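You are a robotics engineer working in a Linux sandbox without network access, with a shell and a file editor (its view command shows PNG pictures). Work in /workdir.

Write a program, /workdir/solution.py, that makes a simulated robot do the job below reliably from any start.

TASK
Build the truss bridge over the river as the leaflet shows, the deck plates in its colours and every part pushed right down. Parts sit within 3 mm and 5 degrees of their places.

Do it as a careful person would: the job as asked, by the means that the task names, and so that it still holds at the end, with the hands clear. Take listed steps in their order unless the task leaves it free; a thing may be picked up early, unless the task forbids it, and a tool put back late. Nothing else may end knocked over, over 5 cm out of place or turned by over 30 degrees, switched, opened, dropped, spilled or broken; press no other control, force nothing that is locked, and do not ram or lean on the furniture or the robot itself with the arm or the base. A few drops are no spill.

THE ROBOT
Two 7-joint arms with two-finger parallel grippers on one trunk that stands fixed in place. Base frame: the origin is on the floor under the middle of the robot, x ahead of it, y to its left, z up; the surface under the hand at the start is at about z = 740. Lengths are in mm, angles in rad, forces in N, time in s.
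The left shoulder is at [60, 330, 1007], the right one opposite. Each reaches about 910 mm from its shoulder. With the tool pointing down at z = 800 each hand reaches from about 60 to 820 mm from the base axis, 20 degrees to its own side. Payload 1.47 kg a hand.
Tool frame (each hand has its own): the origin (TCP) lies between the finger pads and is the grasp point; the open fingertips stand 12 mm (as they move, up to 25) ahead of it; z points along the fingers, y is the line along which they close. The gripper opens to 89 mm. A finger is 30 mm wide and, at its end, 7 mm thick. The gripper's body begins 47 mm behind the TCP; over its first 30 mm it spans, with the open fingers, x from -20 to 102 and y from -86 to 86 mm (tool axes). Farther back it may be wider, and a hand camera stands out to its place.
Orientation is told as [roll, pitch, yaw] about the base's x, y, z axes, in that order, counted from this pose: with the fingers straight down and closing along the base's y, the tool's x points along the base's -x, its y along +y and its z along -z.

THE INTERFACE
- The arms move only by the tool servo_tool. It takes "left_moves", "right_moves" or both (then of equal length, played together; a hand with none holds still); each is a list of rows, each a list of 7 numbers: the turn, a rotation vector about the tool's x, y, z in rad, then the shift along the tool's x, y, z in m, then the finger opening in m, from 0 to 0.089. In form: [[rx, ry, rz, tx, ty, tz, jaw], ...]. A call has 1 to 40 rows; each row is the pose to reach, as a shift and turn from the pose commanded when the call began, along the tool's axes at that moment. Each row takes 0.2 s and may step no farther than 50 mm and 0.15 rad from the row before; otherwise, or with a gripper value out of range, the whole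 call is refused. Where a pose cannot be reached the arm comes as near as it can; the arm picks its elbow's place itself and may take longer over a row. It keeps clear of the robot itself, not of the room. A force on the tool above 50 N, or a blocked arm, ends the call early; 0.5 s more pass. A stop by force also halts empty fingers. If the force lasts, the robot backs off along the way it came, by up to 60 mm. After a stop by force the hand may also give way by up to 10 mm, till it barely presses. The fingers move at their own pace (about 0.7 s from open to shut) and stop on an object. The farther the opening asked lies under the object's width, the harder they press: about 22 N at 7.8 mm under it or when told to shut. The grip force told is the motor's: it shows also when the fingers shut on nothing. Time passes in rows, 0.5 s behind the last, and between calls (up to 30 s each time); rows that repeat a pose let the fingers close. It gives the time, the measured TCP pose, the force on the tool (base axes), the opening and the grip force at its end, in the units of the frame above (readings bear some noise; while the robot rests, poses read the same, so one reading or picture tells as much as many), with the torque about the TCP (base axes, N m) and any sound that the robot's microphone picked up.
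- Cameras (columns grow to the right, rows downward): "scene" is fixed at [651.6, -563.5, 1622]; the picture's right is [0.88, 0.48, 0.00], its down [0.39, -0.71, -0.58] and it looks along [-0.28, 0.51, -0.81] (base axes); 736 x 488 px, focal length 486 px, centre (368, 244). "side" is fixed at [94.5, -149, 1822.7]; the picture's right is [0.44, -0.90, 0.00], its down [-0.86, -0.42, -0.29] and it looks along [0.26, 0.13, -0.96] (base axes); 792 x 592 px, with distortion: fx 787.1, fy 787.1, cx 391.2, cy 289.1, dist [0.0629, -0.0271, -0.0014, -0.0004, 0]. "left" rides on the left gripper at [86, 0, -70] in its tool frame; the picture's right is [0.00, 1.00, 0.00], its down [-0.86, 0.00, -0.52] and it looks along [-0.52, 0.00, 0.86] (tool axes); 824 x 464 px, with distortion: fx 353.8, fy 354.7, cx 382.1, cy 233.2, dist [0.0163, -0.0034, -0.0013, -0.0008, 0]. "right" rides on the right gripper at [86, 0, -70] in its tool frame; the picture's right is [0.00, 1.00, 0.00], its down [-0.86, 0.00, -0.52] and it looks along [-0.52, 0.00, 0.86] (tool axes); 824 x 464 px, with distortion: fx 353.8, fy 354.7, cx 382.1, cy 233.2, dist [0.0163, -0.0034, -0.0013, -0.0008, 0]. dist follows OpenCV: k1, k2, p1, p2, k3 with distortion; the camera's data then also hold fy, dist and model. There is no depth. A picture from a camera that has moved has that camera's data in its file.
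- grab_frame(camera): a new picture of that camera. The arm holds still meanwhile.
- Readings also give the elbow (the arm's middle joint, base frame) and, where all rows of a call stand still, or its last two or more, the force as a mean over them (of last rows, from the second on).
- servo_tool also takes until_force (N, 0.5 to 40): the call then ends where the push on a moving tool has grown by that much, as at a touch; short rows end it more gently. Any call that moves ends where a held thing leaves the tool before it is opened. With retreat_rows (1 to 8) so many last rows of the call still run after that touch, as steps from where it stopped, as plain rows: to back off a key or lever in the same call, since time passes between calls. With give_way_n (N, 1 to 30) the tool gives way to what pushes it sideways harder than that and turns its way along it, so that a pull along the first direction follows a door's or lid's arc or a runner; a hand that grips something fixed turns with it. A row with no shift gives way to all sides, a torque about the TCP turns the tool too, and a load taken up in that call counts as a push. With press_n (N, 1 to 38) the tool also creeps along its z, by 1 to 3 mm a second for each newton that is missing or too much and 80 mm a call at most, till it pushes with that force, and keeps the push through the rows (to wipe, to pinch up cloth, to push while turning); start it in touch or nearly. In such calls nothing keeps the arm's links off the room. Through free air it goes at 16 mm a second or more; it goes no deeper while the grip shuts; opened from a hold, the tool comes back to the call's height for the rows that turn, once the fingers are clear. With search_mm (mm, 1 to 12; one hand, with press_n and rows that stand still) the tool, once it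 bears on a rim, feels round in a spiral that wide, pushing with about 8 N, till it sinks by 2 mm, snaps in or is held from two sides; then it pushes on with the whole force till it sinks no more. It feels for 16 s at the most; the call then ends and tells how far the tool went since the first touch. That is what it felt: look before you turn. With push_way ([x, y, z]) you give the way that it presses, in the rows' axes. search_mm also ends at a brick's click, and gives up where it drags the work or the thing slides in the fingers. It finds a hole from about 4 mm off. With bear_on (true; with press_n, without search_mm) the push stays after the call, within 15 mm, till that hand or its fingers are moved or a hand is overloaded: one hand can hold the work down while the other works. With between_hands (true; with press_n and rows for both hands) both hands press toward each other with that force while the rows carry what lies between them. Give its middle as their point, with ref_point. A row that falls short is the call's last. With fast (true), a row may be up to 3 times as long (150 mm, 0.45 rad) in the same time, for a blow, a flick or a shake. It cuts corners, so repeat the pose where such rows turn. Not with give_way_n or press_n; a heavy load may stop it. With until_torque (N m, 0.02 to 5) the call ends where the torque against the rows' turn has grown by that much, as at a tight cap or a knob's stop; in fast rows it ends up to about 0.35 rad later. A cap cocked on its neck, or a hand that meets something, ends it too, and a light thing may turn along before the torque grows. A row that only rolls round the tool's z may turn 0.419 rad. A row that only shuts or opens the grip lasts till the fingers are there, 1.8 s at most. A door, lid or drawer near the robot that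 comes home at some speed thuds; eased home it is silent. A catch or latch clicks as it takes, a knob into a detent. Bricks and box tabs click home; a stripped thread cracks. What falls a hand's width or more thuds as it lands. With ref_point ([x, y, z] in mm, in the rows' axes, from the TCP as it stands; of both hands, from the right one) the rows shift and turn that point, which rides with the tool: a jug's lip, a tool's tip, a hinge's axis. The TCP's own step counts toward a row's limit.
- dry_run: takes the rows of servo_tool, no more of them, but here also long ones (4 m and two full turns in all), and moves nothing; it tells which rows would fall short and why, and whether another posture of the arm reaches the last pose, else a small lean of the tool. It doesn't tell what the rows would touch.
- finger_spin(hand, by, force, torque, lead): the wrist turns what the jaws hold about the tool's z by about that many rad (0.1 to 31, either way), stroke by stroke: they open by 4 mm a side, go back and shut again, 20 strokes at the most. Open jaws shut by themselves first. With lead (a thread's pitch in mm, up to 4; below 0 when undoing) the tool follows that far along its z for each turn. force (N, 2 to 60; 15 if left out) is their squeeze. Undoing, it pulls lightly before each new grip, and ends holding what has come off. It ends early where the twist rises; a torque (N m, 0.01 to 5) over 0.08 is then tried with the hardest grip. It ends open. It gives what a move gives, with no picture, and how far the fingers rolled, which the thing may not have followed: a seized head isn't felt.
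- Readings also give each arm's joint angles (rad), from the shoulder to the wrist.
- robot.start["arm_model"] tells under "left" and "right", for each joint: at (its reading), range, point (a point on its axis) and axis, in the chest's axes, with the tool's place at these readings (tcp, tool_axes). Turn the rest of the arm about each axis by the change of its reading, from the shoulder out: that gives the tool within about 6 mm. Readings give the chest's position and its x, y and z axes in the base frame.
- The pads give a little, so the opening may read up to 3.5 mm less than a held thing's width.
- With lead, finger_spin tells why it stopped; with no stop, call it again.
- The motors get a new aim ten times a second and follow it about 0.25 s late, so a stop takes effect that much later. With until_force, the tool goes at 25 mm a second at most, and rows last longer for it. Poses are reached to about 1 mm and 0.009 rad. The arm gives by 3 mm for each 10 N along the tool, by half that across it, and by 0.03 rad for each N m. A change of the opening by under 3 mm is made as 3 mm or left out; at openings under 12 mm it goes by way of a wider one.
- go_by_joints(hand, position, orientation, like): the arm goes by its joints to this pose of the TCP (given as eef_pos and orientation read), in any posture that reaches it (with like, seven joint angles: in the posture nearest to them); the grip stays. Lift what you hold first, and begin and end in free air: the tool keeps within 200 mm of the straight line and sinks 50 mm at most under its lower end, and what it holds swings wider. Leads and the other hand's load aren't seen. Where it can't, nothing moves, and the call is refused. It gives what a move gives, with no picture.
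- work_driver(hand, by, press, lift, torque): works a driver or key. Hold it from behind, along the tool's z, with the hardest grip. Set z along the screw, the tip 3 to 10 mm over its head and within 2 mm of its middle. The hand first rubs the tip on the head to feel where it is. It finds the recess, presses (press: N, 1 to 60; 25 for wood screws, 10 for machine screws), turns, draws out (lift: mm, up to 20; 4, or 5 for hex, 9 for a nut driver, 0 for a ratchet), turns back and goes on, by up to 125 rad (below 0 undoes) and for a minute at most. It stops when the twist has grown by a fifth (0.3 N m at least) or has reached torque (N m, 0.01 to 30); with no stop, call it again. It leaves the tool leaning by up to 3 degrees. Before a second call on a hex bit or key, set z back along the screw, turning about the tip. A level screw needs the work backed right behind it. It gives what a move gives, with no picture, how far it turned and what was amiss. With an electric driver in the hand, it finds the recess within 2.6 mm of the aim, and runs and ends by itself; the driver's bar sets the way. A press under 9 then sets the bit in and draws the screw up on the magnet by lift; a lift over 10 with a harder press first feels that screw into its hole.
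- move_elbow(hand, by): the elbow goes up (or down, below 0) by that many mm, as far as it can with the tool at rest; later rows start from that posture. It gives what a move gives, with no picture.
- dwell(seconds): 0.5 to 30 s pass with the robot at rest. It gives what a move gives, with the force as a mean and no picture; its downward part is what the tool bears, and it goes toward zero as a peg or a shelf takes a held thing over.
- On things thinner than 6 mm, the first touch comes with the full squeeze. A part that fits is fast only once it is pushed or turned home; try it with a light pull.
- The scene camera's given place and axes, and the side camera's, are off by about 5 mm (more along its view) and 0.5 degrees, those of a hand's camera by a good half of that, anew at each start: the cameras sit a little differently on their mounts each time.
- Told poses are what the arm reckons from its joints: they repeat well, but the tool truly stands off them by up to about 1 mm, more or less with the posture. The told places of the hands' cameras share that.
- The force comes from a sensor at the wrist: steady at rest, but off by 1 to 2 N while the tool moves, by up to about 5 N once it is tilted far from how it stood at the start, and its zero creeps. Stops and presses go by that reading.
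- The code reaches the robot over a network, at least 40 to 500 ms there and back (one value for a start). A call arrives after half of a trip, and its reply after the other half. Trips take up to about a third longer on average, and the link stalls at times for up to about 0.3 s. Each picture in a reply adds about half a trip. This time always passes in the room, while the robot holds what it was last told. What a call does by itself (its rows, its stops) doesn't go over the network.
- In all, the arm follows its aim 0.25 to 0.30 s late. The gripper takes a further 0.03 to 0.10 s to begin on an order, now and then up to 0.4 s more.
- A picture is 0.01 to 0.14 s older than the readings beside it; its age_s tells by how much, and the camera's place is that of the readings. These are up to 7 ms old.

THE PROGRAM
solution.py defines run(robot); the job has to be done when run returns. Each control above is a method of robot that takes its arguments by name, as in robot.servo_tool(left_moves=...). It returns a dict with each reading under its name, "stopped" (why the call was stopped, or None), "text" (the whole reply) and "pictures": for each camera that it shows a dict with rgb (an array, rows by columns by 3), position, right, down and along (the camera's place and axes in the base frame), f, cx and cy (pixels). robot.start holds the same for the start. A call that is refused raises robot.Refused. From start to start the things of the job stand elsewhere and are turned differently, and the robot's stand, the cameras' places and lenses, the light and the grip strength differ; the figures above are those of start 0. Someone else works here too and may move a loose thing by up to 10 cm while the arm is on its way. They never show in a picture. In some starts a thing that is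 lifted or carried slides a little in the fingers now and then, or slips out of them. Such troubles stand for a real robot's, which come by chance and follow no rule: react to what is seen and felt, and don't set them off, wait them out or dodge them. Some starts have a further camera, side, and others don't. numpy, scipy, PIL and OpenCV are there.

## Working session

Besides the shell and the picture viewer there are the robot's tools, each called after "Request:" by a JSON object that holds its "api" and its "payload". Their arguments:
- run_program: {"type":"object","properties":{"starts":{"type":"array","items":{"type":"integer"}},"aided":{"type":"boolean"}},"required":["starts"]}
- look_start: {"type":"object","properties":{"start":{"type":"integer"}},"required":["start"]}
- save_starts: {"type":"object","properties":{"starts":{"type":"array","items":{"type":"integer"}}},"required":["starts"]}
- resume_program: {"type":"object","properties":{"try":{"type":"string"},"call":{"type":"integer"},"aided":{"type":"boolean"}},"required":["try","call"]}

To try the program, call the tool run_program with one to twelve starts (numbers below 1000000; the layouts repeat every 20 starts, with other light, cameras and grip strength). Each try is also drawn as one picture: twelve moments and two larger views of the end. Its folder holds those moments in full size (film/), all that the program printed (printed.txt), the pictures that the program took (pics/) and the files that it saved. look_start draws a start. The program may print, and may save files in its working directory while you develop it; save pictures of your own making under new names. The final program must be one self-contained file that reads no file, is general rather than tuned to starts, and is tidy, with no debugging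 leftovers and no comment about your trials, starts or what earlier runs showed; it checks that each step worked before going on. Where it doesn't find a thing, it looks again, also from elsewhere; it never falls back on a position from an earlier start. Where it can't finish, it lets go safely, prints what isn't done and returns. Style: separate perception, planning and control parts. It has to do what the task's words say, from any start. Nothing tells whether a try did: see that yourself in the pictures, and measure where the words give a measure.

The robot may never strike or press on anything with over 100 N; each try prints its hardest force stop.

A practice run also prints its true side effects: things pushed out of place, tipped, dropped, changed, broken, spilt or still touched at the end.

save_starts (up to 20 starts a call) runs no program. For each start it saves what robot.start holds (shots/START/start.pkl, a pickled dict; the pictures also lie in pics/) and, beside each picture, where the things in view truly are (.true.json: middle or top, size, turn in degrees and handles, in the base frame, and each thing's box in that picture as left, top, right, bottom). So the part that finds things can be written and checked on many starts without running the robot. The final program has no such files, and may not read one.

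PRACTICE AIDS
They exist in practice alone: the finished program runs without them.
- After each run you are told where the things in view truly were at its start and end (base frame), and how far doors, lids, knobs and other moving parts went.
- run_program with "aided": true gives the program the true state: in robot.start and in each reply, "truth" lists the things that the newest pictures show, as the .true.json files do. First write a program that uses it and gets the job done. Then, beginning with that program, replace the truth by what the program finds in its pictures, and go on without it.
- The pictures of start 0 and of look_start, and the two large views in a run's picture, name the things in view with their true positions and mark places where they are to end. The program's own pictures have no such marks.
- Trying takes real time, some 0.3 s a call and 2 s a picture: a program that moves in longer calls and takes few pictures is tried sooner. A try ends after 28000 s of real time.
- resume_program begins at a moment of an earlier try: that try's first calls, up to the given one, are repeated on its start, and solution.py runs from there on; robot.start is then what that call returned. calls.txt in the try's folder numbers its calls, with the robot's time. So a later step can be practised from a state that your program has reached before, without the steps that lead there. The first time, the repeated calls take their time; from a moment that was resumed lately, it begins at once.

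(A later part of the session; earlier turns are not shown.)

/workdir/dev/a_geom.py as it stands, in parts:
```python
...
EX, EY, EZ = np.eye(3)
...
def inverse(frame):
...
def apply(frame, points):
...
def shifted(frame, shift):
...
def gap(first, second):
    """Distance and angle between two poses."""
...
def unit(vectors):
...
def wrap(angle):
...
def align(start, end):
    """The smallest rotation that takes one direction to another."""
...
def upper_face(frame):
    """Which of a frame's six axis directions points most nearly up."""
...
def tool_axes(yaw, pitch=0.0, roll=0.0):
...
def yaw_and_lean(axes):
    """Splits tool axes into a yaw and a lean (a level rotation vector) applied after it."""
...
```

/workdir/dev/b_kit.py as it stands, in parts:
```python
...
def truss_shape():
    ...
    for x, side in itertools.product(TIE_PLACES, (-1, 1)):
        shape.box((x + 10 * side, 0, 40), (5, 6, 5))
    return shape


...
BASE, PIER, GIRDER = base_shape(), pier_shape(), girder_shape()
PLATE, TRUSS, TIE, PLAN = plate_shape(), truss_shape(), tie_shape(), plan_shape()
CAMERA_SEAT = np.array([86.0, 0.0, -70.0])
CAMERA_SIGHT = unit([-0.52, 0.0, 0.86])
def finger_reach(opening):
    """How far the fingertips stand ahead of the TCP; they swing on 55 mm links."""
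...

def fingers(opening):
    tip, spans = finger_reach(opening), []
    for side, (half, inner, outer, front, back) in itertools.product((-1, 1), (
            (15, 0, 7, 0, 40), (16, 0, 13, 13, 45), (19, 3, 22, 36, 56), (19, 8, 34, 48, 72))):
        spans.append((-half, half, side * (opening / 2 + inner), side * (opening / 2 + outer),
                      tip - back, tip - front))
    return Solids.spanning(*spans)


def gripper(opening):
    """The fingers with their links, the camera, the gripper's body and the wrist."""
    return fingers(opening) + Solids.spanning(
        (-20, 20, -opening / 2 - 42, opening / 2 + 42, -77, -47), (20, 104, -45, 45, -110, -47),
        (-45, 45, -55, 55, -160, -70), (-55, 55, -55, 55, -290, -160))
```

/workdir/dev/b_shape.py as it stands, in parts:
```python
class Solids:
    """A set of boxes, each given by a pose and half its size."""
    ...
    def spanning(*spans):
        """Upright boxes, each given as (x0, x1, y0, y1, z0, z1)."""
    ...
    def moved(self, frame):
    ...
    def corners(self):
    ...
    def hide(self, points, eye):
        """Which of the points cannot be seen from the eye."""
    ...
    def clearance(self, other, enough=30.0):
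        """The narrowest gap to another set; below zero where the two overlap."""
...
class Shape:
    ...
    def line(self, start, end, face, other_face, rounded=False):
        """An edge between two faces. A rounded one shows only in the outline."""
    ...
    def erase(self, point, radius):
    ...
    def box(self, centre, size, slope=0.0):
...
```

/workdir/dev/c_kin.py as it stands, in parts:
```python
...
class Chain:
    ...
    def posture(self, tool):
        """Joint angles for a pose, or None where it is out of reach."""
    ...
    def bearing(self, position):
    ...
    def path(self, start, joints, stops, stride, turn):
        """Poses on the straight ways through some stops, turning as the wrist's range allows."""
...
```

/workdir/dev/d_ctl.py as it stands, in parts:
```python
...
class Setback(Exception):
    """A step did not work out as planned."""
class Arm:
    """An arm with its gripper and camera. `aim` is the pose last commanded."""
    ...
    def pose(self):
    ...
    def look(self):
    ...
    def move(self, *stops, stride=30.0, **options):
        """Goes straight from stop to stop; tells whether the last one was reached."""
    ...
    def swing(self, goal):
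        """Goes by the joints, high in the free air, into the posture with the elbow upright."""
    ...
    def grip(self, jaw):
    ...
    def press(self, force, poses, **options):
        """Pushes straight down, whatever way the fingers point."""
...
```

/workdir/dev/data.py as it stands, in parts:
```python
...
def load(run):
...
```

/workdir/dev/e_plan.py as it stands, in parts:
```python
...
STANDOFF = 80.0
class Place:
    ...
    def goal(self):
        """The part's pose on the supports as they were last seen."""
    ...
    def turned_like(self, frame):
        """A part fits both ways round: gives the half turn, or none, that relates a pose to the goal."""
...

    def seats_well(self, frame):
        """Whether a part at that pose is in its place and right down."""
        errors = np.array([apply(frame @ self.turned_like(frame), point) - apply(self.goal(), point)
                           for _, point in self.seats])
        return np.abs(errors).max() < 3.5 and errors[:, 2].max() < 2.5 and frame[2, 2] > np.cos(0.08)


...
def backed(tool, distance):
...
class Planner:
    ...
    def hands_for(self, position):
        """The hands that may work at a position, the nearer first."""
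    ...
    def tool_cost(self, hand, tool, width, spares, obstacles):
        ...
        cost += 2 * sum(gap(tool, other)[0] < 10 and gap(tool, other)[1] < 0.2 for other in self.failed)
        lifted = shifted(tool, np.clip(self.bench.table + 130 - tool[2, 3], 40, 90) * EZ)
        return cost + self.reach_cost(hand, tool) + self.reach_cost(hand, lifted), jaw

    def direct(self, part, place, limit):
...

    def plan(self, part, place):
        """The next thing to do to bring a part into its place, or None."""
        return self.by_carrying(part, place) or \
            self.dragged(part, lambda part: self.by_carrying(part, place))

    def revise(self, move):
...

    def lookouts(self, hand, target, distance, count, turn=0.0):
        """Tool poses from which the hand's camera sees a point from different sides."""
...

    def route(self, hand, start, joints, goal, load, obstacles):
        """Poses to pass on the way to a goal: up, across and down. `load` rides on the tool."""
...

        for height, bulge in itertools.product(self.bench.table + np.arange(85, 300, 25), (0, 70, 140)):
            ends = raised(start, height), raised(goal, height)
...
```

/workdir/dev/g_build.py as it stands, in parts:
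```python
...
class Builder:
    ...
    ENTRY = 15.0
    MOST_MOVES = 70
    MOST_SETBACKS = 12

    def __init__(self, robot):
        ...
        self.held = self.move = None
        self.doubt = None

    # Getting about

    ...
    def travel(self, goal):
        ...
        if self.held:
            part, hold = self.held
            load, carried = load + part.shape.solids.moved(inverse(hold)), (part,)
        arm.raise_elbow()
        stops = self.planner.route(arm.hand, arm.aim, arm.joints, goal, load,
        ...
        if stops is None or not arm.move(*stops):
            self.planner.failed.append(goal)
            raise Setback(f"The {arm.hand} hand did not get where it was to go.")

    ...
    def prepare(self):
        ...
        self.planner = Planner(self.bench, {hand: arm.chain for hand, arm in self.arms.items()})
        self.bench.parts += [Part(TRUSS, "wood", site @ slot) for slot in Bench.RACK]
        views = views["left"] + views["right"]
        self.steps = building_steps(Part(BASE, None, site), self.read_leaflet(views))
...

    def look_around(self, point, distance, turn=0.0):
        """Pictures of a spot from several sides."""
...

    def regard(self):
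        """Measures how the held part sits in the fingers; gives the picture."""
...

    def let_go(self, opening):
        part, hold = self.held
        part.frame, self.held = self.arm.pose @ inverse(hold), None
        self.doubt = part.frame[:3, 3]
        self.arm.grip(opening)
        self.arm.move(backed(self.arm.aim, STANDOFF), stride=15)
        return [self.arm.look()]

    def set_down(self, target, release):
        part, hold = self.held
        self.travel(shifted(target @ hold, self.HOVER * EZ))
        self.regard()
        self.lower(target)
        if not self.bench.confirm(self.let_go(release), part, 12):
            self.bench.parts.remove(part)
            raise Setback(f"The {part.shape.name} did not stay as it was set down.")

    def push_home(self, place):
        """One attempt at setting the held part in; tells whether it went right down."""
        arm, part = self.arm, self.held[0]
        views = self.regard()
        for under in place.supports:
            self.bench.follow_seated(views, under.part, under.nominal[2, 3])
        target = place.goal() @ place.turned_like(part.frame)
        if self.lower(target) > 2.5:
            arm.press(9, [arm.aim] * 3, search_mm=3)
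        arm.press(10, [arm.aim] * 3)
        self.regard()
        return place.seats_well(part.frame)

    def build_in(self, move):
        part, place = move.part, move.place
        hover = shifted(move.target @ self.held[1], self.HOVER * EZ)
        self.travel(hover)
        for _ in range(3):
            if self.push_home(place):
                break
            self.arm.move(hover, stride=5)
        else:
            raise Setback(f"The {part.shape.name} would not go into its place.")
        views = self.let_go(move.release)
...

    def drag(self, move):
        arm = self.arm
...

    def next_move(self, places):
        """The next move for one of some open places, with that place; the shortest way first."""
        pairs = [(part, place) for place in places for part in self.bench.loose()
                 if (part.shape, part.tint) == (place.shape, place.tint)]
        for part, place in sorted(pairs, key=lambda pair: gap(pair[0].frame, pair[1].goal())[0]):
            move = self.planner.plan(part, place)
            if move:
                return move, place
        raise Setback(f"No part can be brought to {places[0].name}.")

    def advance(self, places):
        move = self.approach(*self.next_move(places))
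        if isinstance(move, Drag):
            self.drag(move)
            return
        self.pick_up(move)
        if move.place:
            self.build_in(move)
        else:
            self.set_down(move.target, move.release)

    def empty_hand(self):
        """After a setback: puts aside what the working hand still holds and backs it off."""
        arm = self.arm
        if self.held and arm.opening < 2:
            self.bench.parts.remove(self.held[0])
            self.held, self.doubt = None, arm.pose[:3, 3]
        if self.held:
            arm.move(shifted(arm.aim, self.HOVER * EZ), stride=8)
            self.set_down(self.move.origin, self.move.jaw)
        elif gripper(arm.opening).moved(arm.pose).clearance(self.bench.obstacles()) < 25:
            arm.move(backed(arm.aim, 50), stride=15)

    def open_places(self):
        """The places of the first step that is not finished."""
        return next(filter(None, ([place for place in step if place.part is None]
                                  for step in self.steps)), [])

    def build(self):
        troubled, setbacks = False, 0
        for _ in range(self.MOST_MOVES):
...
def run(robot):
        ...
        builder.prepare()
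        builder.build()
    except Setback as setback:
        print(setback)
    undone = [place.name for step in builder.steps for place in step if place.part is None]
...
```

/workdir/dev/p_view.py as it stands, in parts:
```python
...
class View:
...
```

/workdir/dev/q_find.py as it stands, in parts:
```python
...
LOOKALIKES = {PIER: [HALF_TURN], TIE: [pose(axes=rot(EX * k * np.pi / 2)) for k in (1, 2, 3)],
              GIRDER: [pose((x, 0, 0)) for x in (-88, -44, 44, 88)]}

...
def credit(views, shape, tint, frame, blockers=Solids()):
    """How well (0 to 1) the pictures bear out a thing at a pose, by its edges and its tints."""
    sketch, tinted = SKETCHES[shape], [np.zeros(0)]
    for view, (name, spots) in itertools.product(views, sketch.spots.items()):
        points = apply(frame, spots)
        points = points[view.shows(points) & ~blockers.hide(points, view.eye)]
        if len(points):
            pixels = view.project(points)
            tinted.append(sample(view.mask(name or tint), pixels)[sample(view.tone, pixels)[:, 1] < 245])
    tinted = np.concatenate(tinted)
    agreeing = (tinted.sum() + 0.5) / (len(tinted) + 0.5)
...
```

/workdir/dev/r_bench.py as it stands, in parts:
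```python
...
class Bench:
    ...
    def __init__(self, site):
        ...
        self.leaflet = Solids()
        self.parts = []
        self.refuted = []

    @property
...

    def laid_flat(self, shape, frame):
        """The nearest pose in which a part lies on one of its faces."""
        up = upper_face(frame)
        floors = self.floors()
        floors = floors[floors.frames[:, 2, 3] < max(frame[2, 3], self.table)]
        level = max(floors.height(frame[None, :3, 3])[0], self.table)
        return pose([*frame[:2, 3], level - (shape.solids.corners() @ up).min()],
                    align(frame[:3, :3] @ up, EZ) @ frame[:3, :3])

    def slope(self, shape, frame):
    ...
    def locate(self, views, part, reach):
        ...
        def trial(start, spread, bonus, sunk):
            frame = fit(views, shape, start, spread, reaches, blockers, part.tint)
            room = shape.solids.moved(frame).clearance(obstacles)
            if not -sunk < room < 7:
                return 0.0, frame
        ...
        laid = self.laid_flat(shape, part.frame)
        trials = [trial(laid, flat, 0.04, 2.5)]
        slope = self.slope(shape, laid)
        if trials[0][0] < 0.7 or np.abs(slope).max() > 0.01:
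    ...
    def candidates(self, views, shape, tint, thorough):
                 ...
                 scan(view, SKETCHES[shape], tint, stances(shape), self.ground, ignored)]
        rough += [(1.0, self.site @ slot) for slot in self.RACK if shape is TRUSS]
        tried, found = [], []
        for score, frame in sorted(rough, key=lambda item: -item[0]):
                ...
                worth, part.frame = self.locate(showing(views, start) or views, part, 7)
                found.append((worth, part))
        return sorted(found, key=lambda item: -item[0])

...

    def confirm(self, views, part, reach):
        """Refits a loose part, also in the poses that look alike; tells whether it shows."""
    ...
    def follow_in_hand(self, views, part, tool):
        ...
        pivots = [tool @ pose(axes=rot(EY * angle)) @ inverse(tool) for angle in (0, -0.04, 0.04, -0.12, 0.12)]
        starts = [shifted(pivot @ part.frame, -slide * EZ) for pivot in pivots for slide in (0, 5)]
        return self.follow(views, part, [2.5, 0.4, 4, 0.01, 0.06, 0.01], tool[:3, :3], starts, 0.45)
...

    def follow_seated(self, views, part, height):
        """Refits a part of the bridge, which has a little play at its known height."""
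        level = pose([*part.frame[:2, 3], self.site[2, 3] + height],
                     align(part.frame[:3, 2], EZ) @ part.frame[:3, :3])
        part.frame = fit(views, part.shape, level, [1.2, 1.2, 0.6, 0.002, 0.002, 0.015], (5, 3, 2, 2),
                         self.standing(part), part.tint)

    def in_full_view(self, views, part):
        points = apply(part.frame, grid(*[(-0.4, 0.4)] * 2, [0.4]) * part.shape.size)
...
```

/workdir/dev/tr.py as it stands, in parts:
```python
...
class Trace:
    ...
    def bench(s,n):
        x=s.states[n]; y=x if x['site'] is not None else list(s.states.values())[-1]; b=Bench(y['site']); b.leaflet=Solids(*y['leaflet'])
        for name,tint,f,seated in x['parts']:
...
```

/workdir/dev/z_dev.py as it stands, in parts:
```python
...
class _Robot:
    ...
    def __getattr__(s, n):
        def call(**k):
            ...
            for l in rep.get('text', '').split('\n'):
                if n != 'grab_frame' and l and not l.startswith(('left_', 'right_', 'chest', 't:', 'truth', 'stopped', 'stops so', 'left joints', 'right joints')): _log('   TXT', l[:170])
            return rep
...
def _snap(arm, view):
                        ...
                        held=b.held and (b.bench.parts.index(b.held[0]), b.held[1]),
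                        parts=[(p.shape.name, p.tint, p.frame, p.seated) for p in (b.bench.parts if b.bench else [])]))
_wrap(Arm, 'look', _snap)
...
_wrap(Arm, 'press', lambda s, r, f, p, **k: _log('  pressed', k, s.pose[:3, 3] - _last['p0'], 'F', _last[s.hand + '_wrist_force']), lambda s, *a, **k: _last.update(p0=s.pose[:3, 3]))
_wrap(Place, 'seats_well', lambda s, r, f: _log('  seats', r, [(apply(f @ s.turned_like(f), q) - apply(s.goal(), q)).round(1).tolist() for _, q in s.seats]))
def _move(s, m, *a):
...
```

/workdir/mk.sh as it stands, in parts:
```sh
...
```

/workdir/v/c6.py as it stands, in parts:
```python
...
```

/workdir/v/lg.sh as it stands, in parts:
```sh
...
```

```bash
cd /workdir
python - <<'E'
import json
for t in json.load(open('/workdir/shots/0/pics/000_scene.true.json')) if isinstance(json.load(open('/workdir/shots/0/pics/000_scene.true.json')),list) else json.load(open('/workdir/shots/0/pics/000_scene.true.json')).get('things'): print(t.get('name'), t.get('centre') or t.get('middle') or t)
E
cat > dev/e7.py <<'E'

def run(robot):
    readings=dict(robot.start); arm=Arm(robot,'left',readings)
    x0,y=SX-185,560
    for op in (22,64):
        arm.jaw=op
        ax=tool_axes(np.pi/2)
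        arm.swing(pose((x0-50,y,900),ax)); arm.grip(op)
        # table top by touch
        arm.move(pose((x0+10,y,790),ax)); arm.move(pose((x0+10,y,745),ax),stride=2,until_force=3)
        top=arm.pose[2,3]; print('op',arm.opening,'top',round(top,1),readings['left_wrist_force'])
        arm.move(pose((x0+10,y,790),ax)); x=x0-op/2-25
        arm.move(pose((x,y,790),ax)); out=[]
        for d in (2,4,6,8,11,14,18,24,30,36,42,48,54,60,66,74,82,92):
            arm.move(pose((x,y,arm.aim[2,3]),ax)); 
            ok=arm.move(pose((x,y,top-d),ax),stride=4,until_force=5)
            if not ok:
                x-=15; arm.move(pose((x,y,arm.aim[2,3]+3),ax)); arm.move(pose((x,y,top-d),ax),stride=4,until_force=5)
            arm.move(pose((x+40,y,top-d),ax),stride=1.5,until_force=3)
            p=arm.pose[:3,3]; out.append((round(top-p[2],1),round(x0-p[0]-op/2,1),round(-readings['left_wrist_force'][0],1)))
            x=p[0]-12
        print([tuple(map(float,o)) for o in out])
        arm.move(pose((x,y,arm.aim[2,3]),ax)); arm.move(pose((x,y,900),ax))
E
```

```text
bridge pier [470.0, 295.0, 782.0]
bridge pier [476.0, -255.0, 780.0]
pegged girder [269.0, 60.0, 760.0]
deck plate [312.0, -389.0, 745.0]
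deck plate [313.0, 414.0, 756.0]
deck plate [409.0, 382.0, 756.0]
deck plate [565.0, -327.0, 751.0]
deck plate [371.0, -172.0, 756.0]
deck plate [628.0, 334.0, 745.0]
side truss [473.0, 60.0, 798.0]
side truss [523.0, 60.0, 798.0]
notched tie [341.0, 265.0, 759.0]
notched tie [320.0, 327.0, 759.0]
notched tie [559.0, -241.0, 748.0]
river base [370.0, 60.0, 758.0]
bridge project board [395.0, 60.0, 752.0]
```

```bash
cd /workdir/dev && sed -i 's/x0,y=SX-185,560/x0,y=185,620/' e7.py && cat a_geom.py b_shape.py b_kit.py p_view.py c_kin.py d_ctl.py e7.py > ../solution.py && cd .. && python -c "import solution"
```

```text
(no output)
```

Request:
{"api": "run_program", "payload": {"starts": [0], "aided": true}}

```text
start 0: the program ran to its end; ended at 199 s after 124 calls; force stops 0; side effects: none; picture: runs/011_start0/film.png
truly, at the start (base frame, mm): bridge pier middle [470.0, 295.0, 782.0], turned -90.0 degrees; bridge pier middle [476.0, -255.0, 780.0], turned -132.0 degrees; pegged girder middle [269.0, 60.0, 760.0], turned -90.0 degrees; deck plate middle [312.0, -389.0, 745.0], turned 70.0 degrees; deck plate middle [313.0, 414.0, 756.0], turned 69.0 degrees; deck plate middle [409.0, 382.0, 756.0], turned 38.0 degrees; deck plate middle [565.0, -327.0, 751.0], turned 166.0 degrees; deck plate middle [371.0, -172.0, 756.0], turned 104.0 degrees; deck plate middle [628.0, 334.0, 745.0], turned 116.0 degrees; side truss middle [473.0, 60.0, 798.0], turned -90.0 degrees; side truss middle [523.0, 60.0, 798.0], turned -90.0 degrees; notched tie middle [341.0, 265.0, 759.0], turned 101.0 degrees; notched tie middle [320.0, 327.0, 759.0], turned -90.0 degrees; notched tie middle [559.0, -241.0, 748.0], turned 2.0 degrees; river base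 middle [370.0, 60.0, 758.0], turned -90.0 degrees; bridge project board middle [395.0, 60.0, 752.0], turned -90.0 degrees
truly, at the end (base frame, mm): bridge pier middle [470.0, 295.0, 782.0], turned -90.0 degrees; bridge pier middle [476.0, -255.0, 780.0], turned -132.0 degrees; pegged girder middle [269.0, 60.0, 760.0], turned -90.0 degrees; deck plate middle [312.0, -389.0, 745.0], turned 70.0 degrees; deck plate middle [313.0, 414.0, 756.0], turned 69.0 degrees; deck plate middle [409.0, 382.0, 756.0], turned 38.0 degrees; deck plate middle [565.0, -327.0, 751.0], turned 166.0 degrees; deck plate middle [371.0, -172.0, 756.0], turned 104.0 degrees; deck plate middle [628.0, 334.0, 745.0], turned 116.0 degrees; side truss middle [473.0, 60.0, 798.0], turned -90.0 degrees; side truss middle [523.0, 60.0, 798.0], turned -90.0 degrees; notched tie middle [341.0, 265.0, 759.0], turned 101.0 degrees; notched tie middle [320.0, 327.0, 759.0], turned -90.0 degrees; notched tie middle [559.0, -241.0, 748.0], turned 2.0 degrees; river base middle [370.0, 60.0, 758.0], turned -90.0 degrees; red plug middle [496.0, -469.0, 747.0], turned -1.0 degrees
op 21.6 top 765.1 [-0.4, -0.2, 0.5]
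[(2.8, -6.2, 1.7), (3.7, -6.3, 1.9), (5.5, -4.9, 1.9), (8.1, 3.3, 2.1), (11.0, 3.8, 1.9), (13.9, 4.0, 1.9), (17.6, 3.8, 1.8), (24.1, 3.9, 1.6), (30.4, 4.0, 1.5), (35.8, 3.8, 1.8), (41.9, 5.8, 1.2), (47.4, 11.1, 1.4), (53.8, 17.2, 0.7), (60.3, 29.1, 0.5), (66.4, 40.1, 2.0), (74.5, 41.7, 1.2), (81.7, 41.8, 1.7), (92.1, 41.8, 1.8)]
op 64.5 top 759.8 [-1.0, -0.4, 1.4]
[(2.9, -6.0, 1.9), (3.3, -5.8, 1.9), (6.4, -3.9, 1.8), (8.1, 2.3, 0.2), (10.5, 3.9, 2.1), (14.0, 4.2, 1.2), (17.9, 4.4, 1.7), (24.6, 4.4, 1.0), (29.5, 4.1, 1.5), (36.2, 4.3, 1.2), (41.0, 5.0, 0.7), (48.4, 12.0, 0.6), (54.2, 17.4, 1.4), (60.0, 22.8, 1.6), (66.4, 28.9, 0.8), (74.4, 35.6, 1.2), (82.1, 36.5, 1.1), (91.3, 36.5, 1.7)]
```

```bash
cd /workdir
cat v/t8.py; python - <<'E'
import re
p='/workdir/dev/b_kit.py'; s=open(p).read()
old=s[s.index('def fingers(opening):'):]
new='''def fingers(opening):
    tip, spans = finger_reach(opening), []
    for side, (half, inner, outer, front, back) in itertools.product((-1, 1), (
            (15, 0, 7, 0, 40), (16, 0, 17, 5.5, 45), (19, 3, 25, 41, 56), (19, 8, 33, 48, 72))):
        spans.append((-half, half, side * (opening / 2 + inner), side * (opening / 2 + outer),
                      tip - back, tip - front))
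    return Solids.spanning(*spans)


def gripper(opening):
    """The fingers with their links, the camera, the gripper's body and the wrist."""
    tip, half = finger_reach(opening), min(86, 58 + 0.37 * opening)
    return fingers(opening) + Solids.spanning(
        (-20, 20, 10 - half, half - 10, -77, tip - 55), (-20, 20, -half, half, -85, tip - 61),
        (20, 104, -45, 45, -110, -47), (-45, 45, -55, 55, -160, -70), (-55, 55, -55, 55, -290, -160))
'''
s=s.replace(old,new)
s=s.replace('''        shape.box((x + 10 * side, 0, 40), (5, 6, 5))
''','''        shape.box((x + 10.1 * side, 0, 40), (4.6, 6, 5))
        shape.erase((x + 7.8 * side, 0, 37.5), 3.5)
        shape.line(np.array([x + 6.4 * side, -3, 40.5]), np.array([x + 6.4 * side, 3, 40.5]), EZ, -side * EX)
''')
open(p,'w').write(s)
E
```

```text
# offline planner test on the true layouts
import sys,time,json; sys.path.insert(0,'dev'); sys.path.insert(0,'.')
from data import *
use(globals(),'a_geom','b_shape','b_kit','p_view','q_find','r_bench','c_kin','e_plan')
def world(s):
    S=pickle.load(open(f'shots/{s}/start.pkl','rb')); seen={}
    ch={h:Chain(S['arm_model'][h],pose(S['chest position'],np.array(S['chest axes']).T)) for h in HANDS}
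    for f in glob.glob(f'shots/{s}/pics/*.true.json'):
        T=json.load(open(f)); T=T if isinstance(T,list) else T.get('things',T)
        for t in T: seen[t['name'],tuple(t['centre'])]=t
    T=list(seen.values()); B=pose([t for t in T if t['name']=='river base'][0]['centre'],rot(-EZ*np.pi/2))
    b=Bench(B); lf=pickle.load(open('v/leaflets.pkl','rb')).get(s); b.leaflet=b.LEAFLET.moved(pose([*lf['centre'][:2],740],rot(EZ*np.radians(lf['yaw'])))@pose([0,-96.5,0]) if lf else B@pose((0,203,-18)))
    for t in T:
        if t['name'] not in NAME or t['name']=='river base': continue
        sh=globals()[NAME[t['name']]]; f=true_pose(t)
        if sh is TRUSS: f[2,3]+=37.5
        if t['tilt']>60: f=f@pose(axes=rot(EX*np.pi/2))
        elif t['tilt']>3:
            sl=b.slope(sh,f)
            if np.linalg.norm(sl)>0.01: f[:3,:3]=rot(unit(sl)*np.radians(t['tilt']))@f[:3,:3]
            f[2,3]-=min(0,sh.solids.moved(f).clearance(b.grounds))
        b.parts.append(Part(sh,'wood',f))
    for side in(1,-1):
        for p,c in zip(sorted([p for p in b.parts if p.shape is PLATE],key=lambda p:side*p.frame[1,3])[:3],PLATE_TINTS): p.tint=c
    return b,ch
if __name__=='__main__':
  for s in range(int(sys.argv[1]),20,int(sys.argv[2])):
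    b,ch=world(s); P=Planner(b,ch); out=[]; t0=time.time(); tr=0
    for step in building_steps(Part(BASE,None,b.site),['red','yellow','blue','blue','yellow','red']):
        for place in step:
            part=min([p for p in b.loose() if p.shape is place.shape and p.tint==place.tint],key=lambda p:gap(p.frame,place.goal())[0])
            txt=''
            for k in range(5):
                m=P.plan(part,place)
                if isinstance(m,Drag): txt+=' DRAG%s %s'%(m.shift,m.pick[:3,2]); part.frame=shifted(part.frame,m.shift); continue
                if m is None: txt+=' NONE@%s'%apply(inverse(b.site),part.frame[:3,3]).round(); part.frame=place.goal(); break
                e=m.target@m.grasp.hold; t1=time.time()
                load=gripper(m.grasp.width)+part.shape.solids.moved(inverse(m.grasp.hold))
                r=P.route(m.hand,shifted(m.pick,30*EZ),ch[m.hand].posture(m.pick),shifted(e,30*EZ),load,b.obstacles(part)); tr+=time.time()-t1
                lean=lambda T:round(np.degrees(np.arccos(-T[2,2])))
                if k or not m.place or lean(e)>3 or r is None or m.grasp.cost>2.2 or m.jaw-m.grasp.width<10: txt+=' [%s %d>%d w%.0f+%.0f c%.1f %s]'%(m.hand[0],lean(m.pick),lean(e),m.grasp.width,m.jaw-m.grasp.width,m.grasp.cost,'NOROUTE' if r is None else '')
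                part.frame=m.target
                if m.place: break
            part.frame=place.goal(); part.seated=True; place.part=part
            if txt: out.append(part.shape.name+txt)
    print(s,'%.0fs/%.0fs'%(time.time()-t0,tr),'; '.join(out),flush=True)
```

```bash
cd /workdir && export OMP_NUM_THREADS=1 OPENBLAS_NUM_THREADS=1 && (python v/t8.py 0 2 > v/o0.txt 2>&1 &) ; cat > v/m3.py <<'E'
import sys; sys.path.insert(0,'/workdir/dev')
from tr import *
T=Trace('010_start112'); n=70; b=T.bench(n); ch=T.chains(); P=Planner(b,ch)
p=Part(PIER,'wood',None)
from scipy.spatial.transform import Rotation
x=T.states[n]; start=x['tool']; print(start[:3,3],yaw_and_lean(start[:3,:3]), T.calls[n-2][2]['right_joint angles'])
a=unit([-0.74,0.45,-0.5]); 
for s in (1,-1):
    y=s*unit(np.cross(a,EZ)); pick=pose([535.3,-348.2,777.5],np.array([np.cross(y,a),y,a]).T); goal=backed(pick,80)
    c=ch['right']; print(s,c.posture(pick),c.posture(goal),c.posture(shifted(goal,80*EZ)))
    ps=c.path(start,np.array(T.calls[n-2][2]['right_joint angles']),[shifted(goal,50*EZ)],20,0.15)
    for t in ps[::4]: print('  ',t[:3,3],c.posture(t))
print(c.limits.T)
E
python v/m3.py; python v/t8.py 1 2; cat v/o0.txt
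```

```text
[ 528.9 -252.8  938.7] (np.float64(2.4914545948134665), array([-0.27, -0.36,  0.  ])) [-0.113, -0.115, 0.384, 2.347, -0.499, 0.684, 1.281]
1 [-0.21  1.2   0.    0.89  0.33  2.05 -2.81] None None
   [ 531.75 -258.51  935.6 ] [ 0.25 -0.08 -0.    2.31 -0.46  0.72  1.35]
   [ 543.16 -281.36  923.22] [ 0.14  0.05 -0.    2.13 -0.13  0.89  1.54]
   [ 554.57 -304.22  910.84] [0.03 0.24 0.   1.89 0.06 1.15 1.85]
   [ 565.98 -327.07  898.46] [-0.07  0.48  0.    1.57  0.16  1.46  2.26]
   [ 577.38 -349.92  886.07] [-0.15  0.79  0.    1.15  0.23  1.82  2.73]
   [ 588.79 -372.77  873.69] None
-1 [-0.21  1.2   0.    0.89  0.33  2.05  0.33] None None
   [ 534.86 -264.75  932.23] [ 0.22 -0.05 -0.    2.27 -0.36  0.76  1.1 ]
   [ 558.72 -312.53  906.34] [-0.01  0.32  0.    1.78  0.1   1.26  0.56]
   [ 582.57 -360.31  880.44] [-0.19  0.99  0.    0.85  0.27  2.03  0.41]
[[-3.05 -2.02 -3.05 -0.05 -3.05 -1.66 -3.05]
 [ 3.05  2.06  3.05  3.16  3.05  3.11  3.05]]
1 3s/1s girder [l 0>0 w46+9 c1.2 ]; tie [l 15>15 w12+9 c1.4 ]
3 4s/1s girder [r 0>0 w46+9 c1.2 ]; plate [r 6>15 w42+18 c3.0 ] [r 0>0 w50+18 c1.2 ]; tie [l 0>0 w12+9 c1.9 ]; tie [r 15>15 w12+9 c1.4 ]
5 2s/1s girder [l 25>0 w46+18 c3.4 ]; tie [l 0>0 w12+9 c1.9 ]; tie [r 15>15 w12+18 c2.3 ]
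7 2s/1s pier [r 45>45 w40+18 c5.2 ] [r 60>30 w32+18 c2.6 ]; girder [l 0>0 w46+9 c1.2 ]
9 2s/1s pier [l 45>45 w49+18 c3.6 ] [l 60>30 w32+18 c2.6 ]; girder [l 0>0 w46+9 c1.2 ]
11 9s/1s girder [l 0>0 w46+9 c1.2 ]; plate DRAG[ 0. 45.  0.] [ 0.42 -0.31 -0.85] [l 15>15 w50+18 c2.5 ]
13 1s/1s 
15 3s/1s pier [r 60>30 w40+18 c4.2 ] [r 60>30 w32+18 c2.6 ]; girder [l 0>0 w46+9 c1.2 ]; tie [r 45>30 w12+18 c2.4 ]
17 1s/1s girder [l 0>0 w46+9 c1.2 ]; tie [r 0>0 w12+9 c0.7 ]
19 2s/1s pier [l 30>60 w49+18 c3.7 ] [l 60>30 w32+18 c2.6 ]; girder [l 0>0 w46+9 c1.2 ]
0 3s/1s girder [l 0>0 w46+9 c1.2 ]; tie [l 15>15 w12+18 c1.4 ]; tie [r 0>0 w12+18 c3.7 ]
2 2s/1s girder [l 0>0 w46+9 c1.2 ]; tie [r 15>15 w12+9 c3.0 ] [r 0>0 w12+18 c0.7 ]
4 2s/1s girder [l 0>0 w46+9 c1.2 ]; plate [r 15>15 w50+18 c3.2 ]; tie [l 0>0 w12+9 c2.1 ] [l 0>0 w12+18 c0.7 ]; tie [r 15>15 w12+18 c1.4 ]
6 5s/1s pier [l 45>45 w40+18 c4.2 ] [l 45>45 w32+18 c2.1 ]; pier [r 45>45 w49+18 c3.6 ] [r 60>30 w32+18 c2.6 ]; girder [r 0>0 w46+9 c1.2 ]; tie [l 30>30 w12+18 c3.8 ] [l 0>0 w12+18 c0.7 ]
8 3s/1s girder [r 0>0 w46+9 c1.2 ]; plate [r 0>0 w42+18 c2.0 ] [r 0>0 w50+18 c1.2 ]; tie [r 15>15 w12+9 c3.2 ]; tie [l 0>0 w12+18 c3.7 ]
10 3s/1s girder [r 0>0 w46+9 c1.2 ]; tie [l 15>15 w12+9 c3.6 ] [l 0>0 w12+18 c0.7 ]; tie [r 15>15 w12+18 c1.4 ]
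12 1s/1s girder [l 0>0 w46+9 c1.2 ]; tie [l 0>0 w12+9 c0.7 ]
14 5s/1s tie [l 0>0 w16+18 c2.3 ] [l 45>45 w16+18 c4.3 ] [l 60>30 w12+18 c3.6 ] [l 0>0 w12+18 c0.7 ]
```

```bash
cd /workdir && cp -r dev dev_bak5 && python - <<'E'
def sub(p,old,new):
    p='/workdir/dev/'+p+'.py'; s=open(p).read(); assert s.count(old)==1,(p,old,s.count(old)); open(p,'w').write(s.replace(old,new))
# credit: any of the thing's tints counts
sub('q_find','''    sketch, tinted = SKETCHES[shape], [np.zeros(0)]
    for view, (name, spots) in itertools.product(views, sketch.spots.items()):
        points = apply(frame, spots)
        points = points[view.shows(points) & ~blockers.hide(points, view.eye)]
        if len(points):
            pixels = view.project(points)
            tinted.append(sample(view.mask(name or tint), pixels)[sample(view.tone, pixels)[:, 1] < 245])
''','''    sketch, tinted = SKETCHES[shape], [np.zeros(0)]
    spots = apply(frame, np.concatenate(list(sketch.spots.values())))
    for view in views:
        pixels = view.project(spots[view.shows(spots) & ~blockers.hide(spots, view.eye)])
        if len(pixels):
            shares = np.max([sample(view.mask(name), pixels) for name in sketch.tints(tint)], 0)
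            tinted.append(shares[sample(view.tone, pixels)[:, 1] < 245])
''')
# bench: slots
sub('r_bench','''        self.parts = []
        self.refuted = []
''','''        self.slots = [(TRUSS, site @ slot) for slot in self.RACK]
        self.parts = [Part(shape, "wood", frame) for shape, frame in self.slots]
        self.refuted = []
''')
sub('r_bench','''    def laid_flat(self, shape, frame):
        """The nearest pose in which a part lies on one of its faces."""
        up = upper_face(frame)
        floors = self.floors()
        floors = floors[floors.frames[:, 2, 3] < max(frame[2, 3], self.table)]
        level = max(floors.height(frame[None, :3, 3])[0], self.table)
        return pose([*frame[:2, 3], level - (shape.solids.corners() @ up).min()],
                    align(frame[:3, :3] @ up, EZ) @ frame[:3, :3])
''','''    def slot_at(self, shape, frame):
        """The slot, in the rack or in the bridge, in which a part at that pose about stands."""
        return next((slot for kind, slot in self.slots if kind is shape
                     and (np.abs(frame[:3, 3] - slot[:3, 3]) < [7, 7, 15]).all()
                     and frame[2, 2] > 0.95 and abs(frame[:3, 0] @ slot[:3, 0]) > 0.98), None)

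    def laid_flat(self, shape, frame):
        """The nearest pose in which a part lies on one of its faces, or sits in its slot."""
        up, floors, slot = upper_face(frame), self.floors(), self.slot_at(shape, frame)
        floors = floors[floors.frames[:, 2, 3] < max(frame[2, 3], self.table)]
        level = max(floors.height(frame[None, :3, 3])[0], self.table)
        height = level - (shape.solids.corners() @ up).min() if slot is None else slot[2, 3]
        return pose([*frame[:2, 3], height], align(frame[:3, :3] @ up, EZ) @ frame[:3, :3])
''')
sub('r_bench','''            room = shape.solids.moved(frame).clearance(obstacles)
            if not''','''            slotted = self.slot_at(shape, frame) is not None
            room = 0 if slotted else shape.solids.moved(frame).clearance(obstacles)
            if not''')
sub('r_bench','''        trials = [trial(laid, flat, 0.04, 2.5)]
''','''        trials = [trial(laid, flat, 0.04 if self.slot_at(shape, laid) is None else 0.08, 2.5)]
''')
sub('r_bench','''        rough += [(1.0, self.site @ slot) for slot in self.RACK if shape is TRUSS]
''','''        rough += [(1.0, slot) for kind, slot in self.slots if kind is shape and showing(views, slot)
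                  and all(gap(part.frame, slot)[0] > 10 for part in self.parts)]
''')
sub('r_bench','''for pivot in pivots for slide in (0, 5)]''','''for pivot in pivots for slide in (0, 5, 10)]''')
sub('r_bench','''    def follow_seated(self, views, part, height):
        """Refits a part of the bridge, which has a little play at its known height."""
        level = pose([*part.frame[:2, 3], self.site[2, 3] + height],
                     align(part.frame[:3, 2], EZ) @ part.frame[:3, :3])
        part.frame = fit(views, part.shape, level, [1.2, 1.2, 0.6, 0.002, 0.002, 0.015], (5, 3, 2, 2),
                         self.standing(part), part.tint)
''','''    def follow_seated(self, views, part):
        """Refits a part of the bridge, which has a little play at its known height."""
        if part.shape is not BASE:
            part.frame = fit(views, part.shape, self.laid_flat(part.shape, part.frame),
                             [1.2, 1.2, 0.6, 0.002, 0.002, 0.015], (5, 3, 2, 2), self.standing(part), part.tint)
''')
E
grep -n "follow_seated" dev/*.py; grep -h "seated wood base\|seated None" runs/010*/out.txt | head -3
```

```text
dev/g_build.py:223:            self.bench.follow_seated(views, under.part, under.nominal[2, 3])
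dev/g_build.py:249:        self.bench.follow_seated(views, part, place.nominal[2, 3])
dev/r_bench.py:182:    def follow_seated(self, views, part):
dev/z_dev.py:61:_wrap(Bench, 'follow_seated', lambda s, r, v, p, h: _log('   seated', _err(p)))
 100.9 #44    seated None base at [370.9  60.  756.9] tilt 0.0 | err [ 0.9 -0.  -1.1] truetilt 0
 138.4 #64    seated None base at [370.6  61.8 757.3] tilt 0.1 | err [ 0.6  0.8 -0.7] truetilt 0
 105.3 #45    seated None base at [369.7  10.3 758. ] tilt 0.0 | err [-0.3  0.3 -0. ] truetilt 0
```

```bash
cd /workdir && cat > v/sub.py <<'E'
def sub(p,old,new):
    p='/workdir/dev/'+p+'.py'; s=open(p).read(); assert s.count(old)==1,(p,old,s.count(old)); open(p,'w').write(s.replace(old,new))
def between(p,a,b,new):
    p='/workdir/dev/'+p+'.py'; s=open(p).read(); assert s.count(a)==1,(p,a,s.count(a)); i=s.index(a); j=s.index(b,i+1) if b else len(s); open(p,'w').write(s[:i]+new+s[j:])
E
python - <<'E'
import sys; sys.path.insert(0,'v')
from sub import *
between('r_bench','    def follow_seated(','    def in_full_view','''    def follow_seated(self, views, part, height):
        """Refits a part of the bridge, which has a little play at its known height."""
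        level = pose([*part.frame[:2, 3], self.site[2, 3] + height],
                     align(part.frame[:3, 2], EZ) @ part.frame[:3, :3])
        part.frame = fit(views, part.shape, level, [1.2, 1.2, 0.6, 0.002, 0.002, 0.015], (5, 3, 2, 2),
                         self.standing(part), part.tint)

''')
sub('r_bench','''        self.slots = [(TRUSS, site @ slot) for slot in self.RACK]
        self.parts = [Part(shape, "wood", frame) for shape, frame in self.slots]
''','''        self.slots = {k: (TRUSS, site @ slot) for k, slot in enumerate(self.RACK)}
        self.parts = [Part(shape, "wood", frame) for shape, frame in self.slots.values()]
''')
sub('r_bench','for kind, slot in self.slots if kind is shape\n','for kind, slot in self.slots.values() if kind is shape\n')
sub('r_bench','for kind, slot in self.slots if kind is shape and showing(views, slot)\n                  and all','for kind, slot in self.slots.values()\n                  if kind is shape and showing(views, slot)\n                  and all')
sub('r_bench','''                if missing and worth > self.ENOUGH and part.solids.clearance(self.standing()) > -5 \\
                        and not any(shape is other.shape and gap(part.frame, other.frame)[0] < 8
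                                    for other in self.refuted):
''','''                free = self.slot_at(shape, part.frame) is not None or part.solids.clearance(self.standing()) > -5
                if missing and worth > self.ENOUGH and free and \\
                        all(gap(part.frame, other.frame)[0] > 10 for other in self.parts):
''')
sub('r_bench','''                found.append((worth, part))
''','''                doubts = sum(shape is other.shape and gap(part.frame, other.frame)[0] < 8
                             for other in self.refuted)
                found.append((worth - 0.05 * doubts, part))
''')
sub('r_bench','''    def confirm(self''','''    def forget(self, part):
        self.parts.remove(part)
        self.refuted.append(part)

    def confirm(self''')
sub('q_find','GIRDER: [pose((x, 0, 0)) for x in (-88, -44, 44, 88)]}','GIRDER: [pose((x, 0, 0)) for x in np.arange(-7, 8) * 44 / 3 if x]}')
# planner
sub('e_plan','''    def seats_well(self, frame):
        """Whether a part at that pose is in its place and right down."""
''','''    def seats_well(self, frame, rise=2.5):
        """Whether a part at that pose is in its place and right down.

        Pegs and slots leave a part that is right down no room to be off sideways by a little.
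        """
''')
sub('e_plan','np.abs(errors).max() < 3.5 and errors[:, 2].max() < 2.5 and frame[2, 2] > np.cos(0.08)','np.abs(errors).max() < 5.5 and errors[:, 2].max() < rise and frame[2, 2] > np.cos(0.08)')
sub('e_plan','''        lifted = shifted(tool, np.clip(self.bench.table + 130 - tool[2, 3], 40, 90) * EZ)
        return cost + self.reach_cost(hand, tool) + self.reach_cost(hand, lifted), jaw
''','''        lift = np.clip(self.bench.table + 130 - tool[2, 3], 40, 90) * EZ
        stops = [tool, shifted(tool, lift), backed(tool, STANDOFF)]
        if tool[2, 2] > -0.95:
            stops.append(shifted(stops[2], lift / 2))
        return cost + 2 * max(self.reach_cost(hand, stop) for stop in stops), jaw
''')
sub('e_plan','''    def plan(self, part, place):
        """The next thing to do to bring a part into its place, or None."""
        return self.by_carrying(part, place) or \\
            self.dragged(part, lambda part: self.by_carrying(part, place))
''','''    def making_room(self, part, suits):
        """A move of a loose neighbour after which `suits` holds, or None."""
        for other in self.bench.loose():
            if other is not part and other.solids.clearance(part.solids, 70) < 70 and \\
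                    self.leads_on(other, shifted(other.frame, -1000 * EZ), suits):
                move = self.staged(other, [upper_face(other.frame)], suits) or self.dragged(other, suits)
                if move:
                    return move
        return None

    def plan(self, part, place):
        """The next thing to do to bring a part into its place, or None."""
        def suits(_):
            return self.by_carrying(part, place)

        return suits(part) or self.making_room(part, suits) or self.dragged(part, suits)
''')
between('e_plan','    def lookouts(','    def route(','''    def lookouts(self, hand, target, distance, turn):
        """Tool poses from which the hand's camera sees a point: from above and from two sides."""
        chain, obstacles, found = self.chains[hand], self.bench.obstacles(), []
        for pitches in ((0.45, 0.2), (0, 0.2, 0.45), (0, 0.2, 0.45)):
            for pitch, yaw in itertools.product(pitches, np.array([3, 2, 6, 1, 5, 7, 4]) * np.pi / 4):
                yaw = chain.bearing(target) + chain.side * (yaw + turn)
                axes = tool_axes(yaw, pitch)
                eye = target - distance * axes @ CAMERA_SIGHT
                tool = pose(eye - axes @ CAMERA_SEAT, axes)
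                if all(abs(wrap(yaw - other)) > 1.2 for other, _ in found) and \\
                        gripper(89).moved(tool).clearance(obstacles) > 25 and \\
                        not self.bench.leaflet.hide(target[None], eye)[0] and \\
                        np.isfinite(self.reach_cost(hand, tool)):
                    found.append((yaw, tool))
                    break
        return [tool for _, tool in sorted(found, key=lambda item: chain.side * item[0])]

    def aside(self, hand, tool, opening):
        """A pose beside the given one for a second picture, or None."""
        obstacles, ways = self.bench.obstacles(), (70 * tool[:3, 1], -70 * tool[:3, 1])
        for way, rise in itertools.product(sorted(ways, key=lambda way: way[0]), (10, 40)):
            poses = [shifted(tool, share * (way + rise * EZ)) for share in (0.3, 0.6, 1)]
            if all(gripper(opening).moved(stop).clearance(obstacles) > 12 for stop in poses) and \\
                    np.isfinite(self.reach_cost(hand, poses[-1])):
                return poses[-1]
        return None

''')
sub('e_plan','np.arange(85, 300, 25), (0, 70, 140)):','np.arange(85, 300, 25), (0, 70, -70, 140)):')
# builder
sub('g_build','''    MOST_MOVES = 70
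    MOST_SETBACKS = 12
''','''    MOST_MOVES = 90
    MOST_SETBACKS = 20
    MOST_SWEEPS = 3
''')
sub('g_build','''        self.doubt = None

''','''        self.doubt, self.sweeps = None, 0

''')
sub('g_build','''            self.planner.failed.append(goal)
''','')
sub('g_build','''        self.bench.parts += [Part(TRUSS, "wood", site @ slot) for slot in Bench.RACK]
''','')
between('g_build','    def look_around(','    def regard(','''    def look_around(self, point, distance=280):
        """Pictures of a spot from several sides."""
        views = []
        for hand in self.planner.hands_for(point):
            for tool in self.planner.lookouts(hand, point, distance, 0.3 * self.sweeps)[:3 - len(views)]:
                self.work_with(hand).jaw = 89.0
                try:
                    self.travel(tool)
                    views.append(self.arm.look())
                except Setback as setback:
                    print(setback)
        return views

    def take_stock(self, point):
        views = self.look_around(np.r_[point[:2], self.bench.table + 20])
        self.bench.update(views, self.kit)
        if self.missing():
            self.bench.update(views, self.kit, thorough=True)

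    def search(self):
        """Looks again around the spot in doubt and, while parts are missing, everywhere."""
        if self.doubt is not None:
            self.take_stock(self.doubt)
        if self.missing() and self.sweeps < self.MOST_SWEEPS:
            self.sweeps += 1
            for spot in apply(self.bench.site, [(0, 40, 0), (-300, 0, 0), (-380, 220, 0),
                                                (300, 0, 0), (380, 220, 0)]):
                if self.missing():
                    self.take_stock(spot)

    # Handling one part

    def approach(self, move):
        """Brings a hand before a part; tells whether the move is still good on a close look."""
        part = move.part
        self.work_with(move.hand).jaw = move.jaw
        self.planner.failed.append(move.pick)
        self.travel(backed(move.pick, STANDOFF))
        self.doubt = part.frame[:3, 3]
        views = [self.arm.look()]
        if not self.bench.confirm(views, part, 16):
            self.bench.forget(part)
            raise Setback(f"The {part.shape.name} is no longer where it was.")
        self.planner.failed.pop()
        self.bench.refresh(views, part)
        return self.planner.revise(move) and self.arm.move(backed(move.pick, 50))

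    def holding(self):
        return self.held is not None and self.arm.opening > self.move.width / 2

''')
sub('g_build','''        part, hold = self.held
        views, tool = [self.arm.look()], self.arm.pose
''','''        if not self.holding():
            raise Setback("The part slipped out of the fingers.")
        part, hold = self.held
        views, tool = [self.arm.look()], self.arm.pose
''')
between('g_build','    def let_go(','    def drag(','''    def let_go(self, opening):
        """Opens the fingers and backs off; gives pictures of the part from two places."""
        arm, (part, hold) = self.arm, self.held
        part.frame, self.held = arm.pose @ inverse(hold), None
        self.doubt = part.frame[:3, 3]
        arm.grip(opening)
        arm.move(backed(arm.aim, STANDOFF), stride=15)
        views, aside = [arm.look()], self.planner.aside(arm.hand, arm.aim, opening)
        if aside is not None and arm.move(aside):
            views.append(arm.look())
        return views

    def set_down(self, target, release):
        part, hold = self.held
        self.travel(shifted(target @ hold, self.HOVER * EZ))
        self.regard()
        self.lower(target)
        if not self.bench.confirm(self.let_go(release), part, 12):
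            self.bench.parts.remove(part)
            raise Setback(f"The {part.shape.name} did not stay as it was set down.")

    def push_home(self, place):
        """One attempt at setting the held part in; tells whether it went right down."""
        arm, part = self.arm, self.held[0]
        views = self.regard()
        for under in place.supports:
            self.bench.follow_seated(views, under.part, under.nominal[2, 3])
        target = place.goal() @ place.turned_like(part.frame)
        if self.lower(target) > 2.5:
            arm.press(9, [arm.aim] * 3, search_mm=3)
        arm.press(10, [arm.aim] * 3)
        self.regard()
        # The camera sees a held truss only edge-on, which tells its height less exactly.
        return place.seats_well(part.frame, 5 if part.shape is TRUSS else 2.8)

    def build_in(self, move):
        part, place = move.part, move.place
        self.travel(shifted(move.target @ self.held[1], self.HOVER * EZ))
        for _ in range(3):
            if self.push_home(place):
                break
            self.arm.move(shifted(self.arm.aim, 10 * EZ), shifted(move.target @ self.held[1], self.HOVER * EZ),
                          stride=5)
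        else:
            raise Setback(f"The {part.shape.name} would not go into its place.")
        views = self.let_go(move.release)
        if not self.bench.follow_released(views, part):
            self.bench.parts.remove(part)
            raise Setback(f"The {part.shape.name} did not stay in its place.")
        if not place.seats_well(part.frame):
            raise Setback(f"The {part.shape.name} does not sit right.")
        part.frame = part.frame @ place.turned_like(part.frame)
        part.seated, place.part = True, part
        self.bench.follow_seated(views, part, place.nominal[2, 3])

''')
between('g_build','    def next_move(','def run(','''    def next_move(self, places):
        """The next move for one of some open places; the shortest way first."""
        self.bench.slots.update({place: (place.shape, place.goal()) for place in places})
        pairs = [(part, place) for place in places for part in self.bench.loose()
                 if (part.shape, part.tint) == (place.shape, place.tint)]
        for part, place in sorted(pairs, key=lambda pair: gap(pair[0].frame, pair[1].goal())[0]):
            move = self.planner.plan(part, place)
            if move:
                return move
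            self.doubt = part.frame[:3, 3]
        raise Setback(f"No part can be brought to {places[0].name}.")

    def advance(self, places):
        self.doubt = None
        move = self.next_move(places)
        if not self.approach(move):
            return
        if isinstance(move, Drag):
            self.drag(move)
            return
        self.pick_up(move)
        if move.place:
            self.build_in(move)
        else:
            self.set_down(move.target, move.release)

    def empty_hand(self):
        """After a setback: puts back what the working hand still holds, and backs it off."""
        arm = self.arm
        if self.held:
            arm.grip(0)
        if self.holding():
            arm.move(shifted(arm.aim, 15 * EZ), stride=8)
            self.set_down(self.move.origin, self.move.jaw)
        elif self.held:
            self.bench.parts.remove(self.held[0])
            self.held, self.doubt = None, arm.pose[:3, 3]
        if gripper(arm.opening).moved(arm.pose).clearance(self.bench.obstacles()) < 12:
            arm.move(backed(arm.aim, 50), stride=15)

    def open_places(self):
        """The places of the first step that is not finished."""
        return next(filter(None, ([place for place in step if place.part is None]
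                                  for step in self.steps)), [])

    def build(self):
        troubled, setbacks = False, 0
        for _ in range(self.MOST_MOVES):
            try:
                if troubled:
                    self.empty_hand()
                    self.search()
                    troubled = False
                if not self.open_places():
                    return
                self.advance(self.open_places())
            except Setback as setback:
                print(setback)
                troubled, setbacks = True, setbacks + 1
                if setbacks == self.MOST_SETBACKS:
                    return

    def withdraw(self):
        """Sets down where it is whatever is still held, and takes the hand clear."""
        if self.holding():
            self.arm.move(shifted(self.arm.aim, (self.bench.table - self.arm.aim[2, 3]) * EZ),
                          stride=5, until_force=6)
            self.let_go(self.move.jaw)
        self.held = None
        self.park()


''')
sub('g_build','''        builder.build()
''','''        builder.build()
        builder.withdraw()
''')
sub('z_dev',"_wrap(Place, 'seats_well', lambda s, r, f:","_wrap(Place, 'seats_well', lambda s, r, f, *a:")
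sub('z_dev',"'left joints', 'right joints'))","'left joints', 'right joints', 'head pan'))")
sub('z_dev',"parts=[(p.shape.name","slots=[(k.name, f) for k, f in b.bench.slots.values()] if b.bench else [], parts=[(p.shape.name")
sub('tr',"b.leaflet=Solids(*y['leaflet'])","b.leaflet=Solids(*y['leaflet']); b.parts=[]\n        b.slots.update({k:(SHAPES[a],f) for k,(a,f) in enumerate(x.get('slots',[]))})")
E
sed -i 's/b=Bench(B); lf=/b=Bench(B); b.parts=[]; lf=/' v/t8.py; ./mk.sh dev
```

```text
1982 solution.py
```

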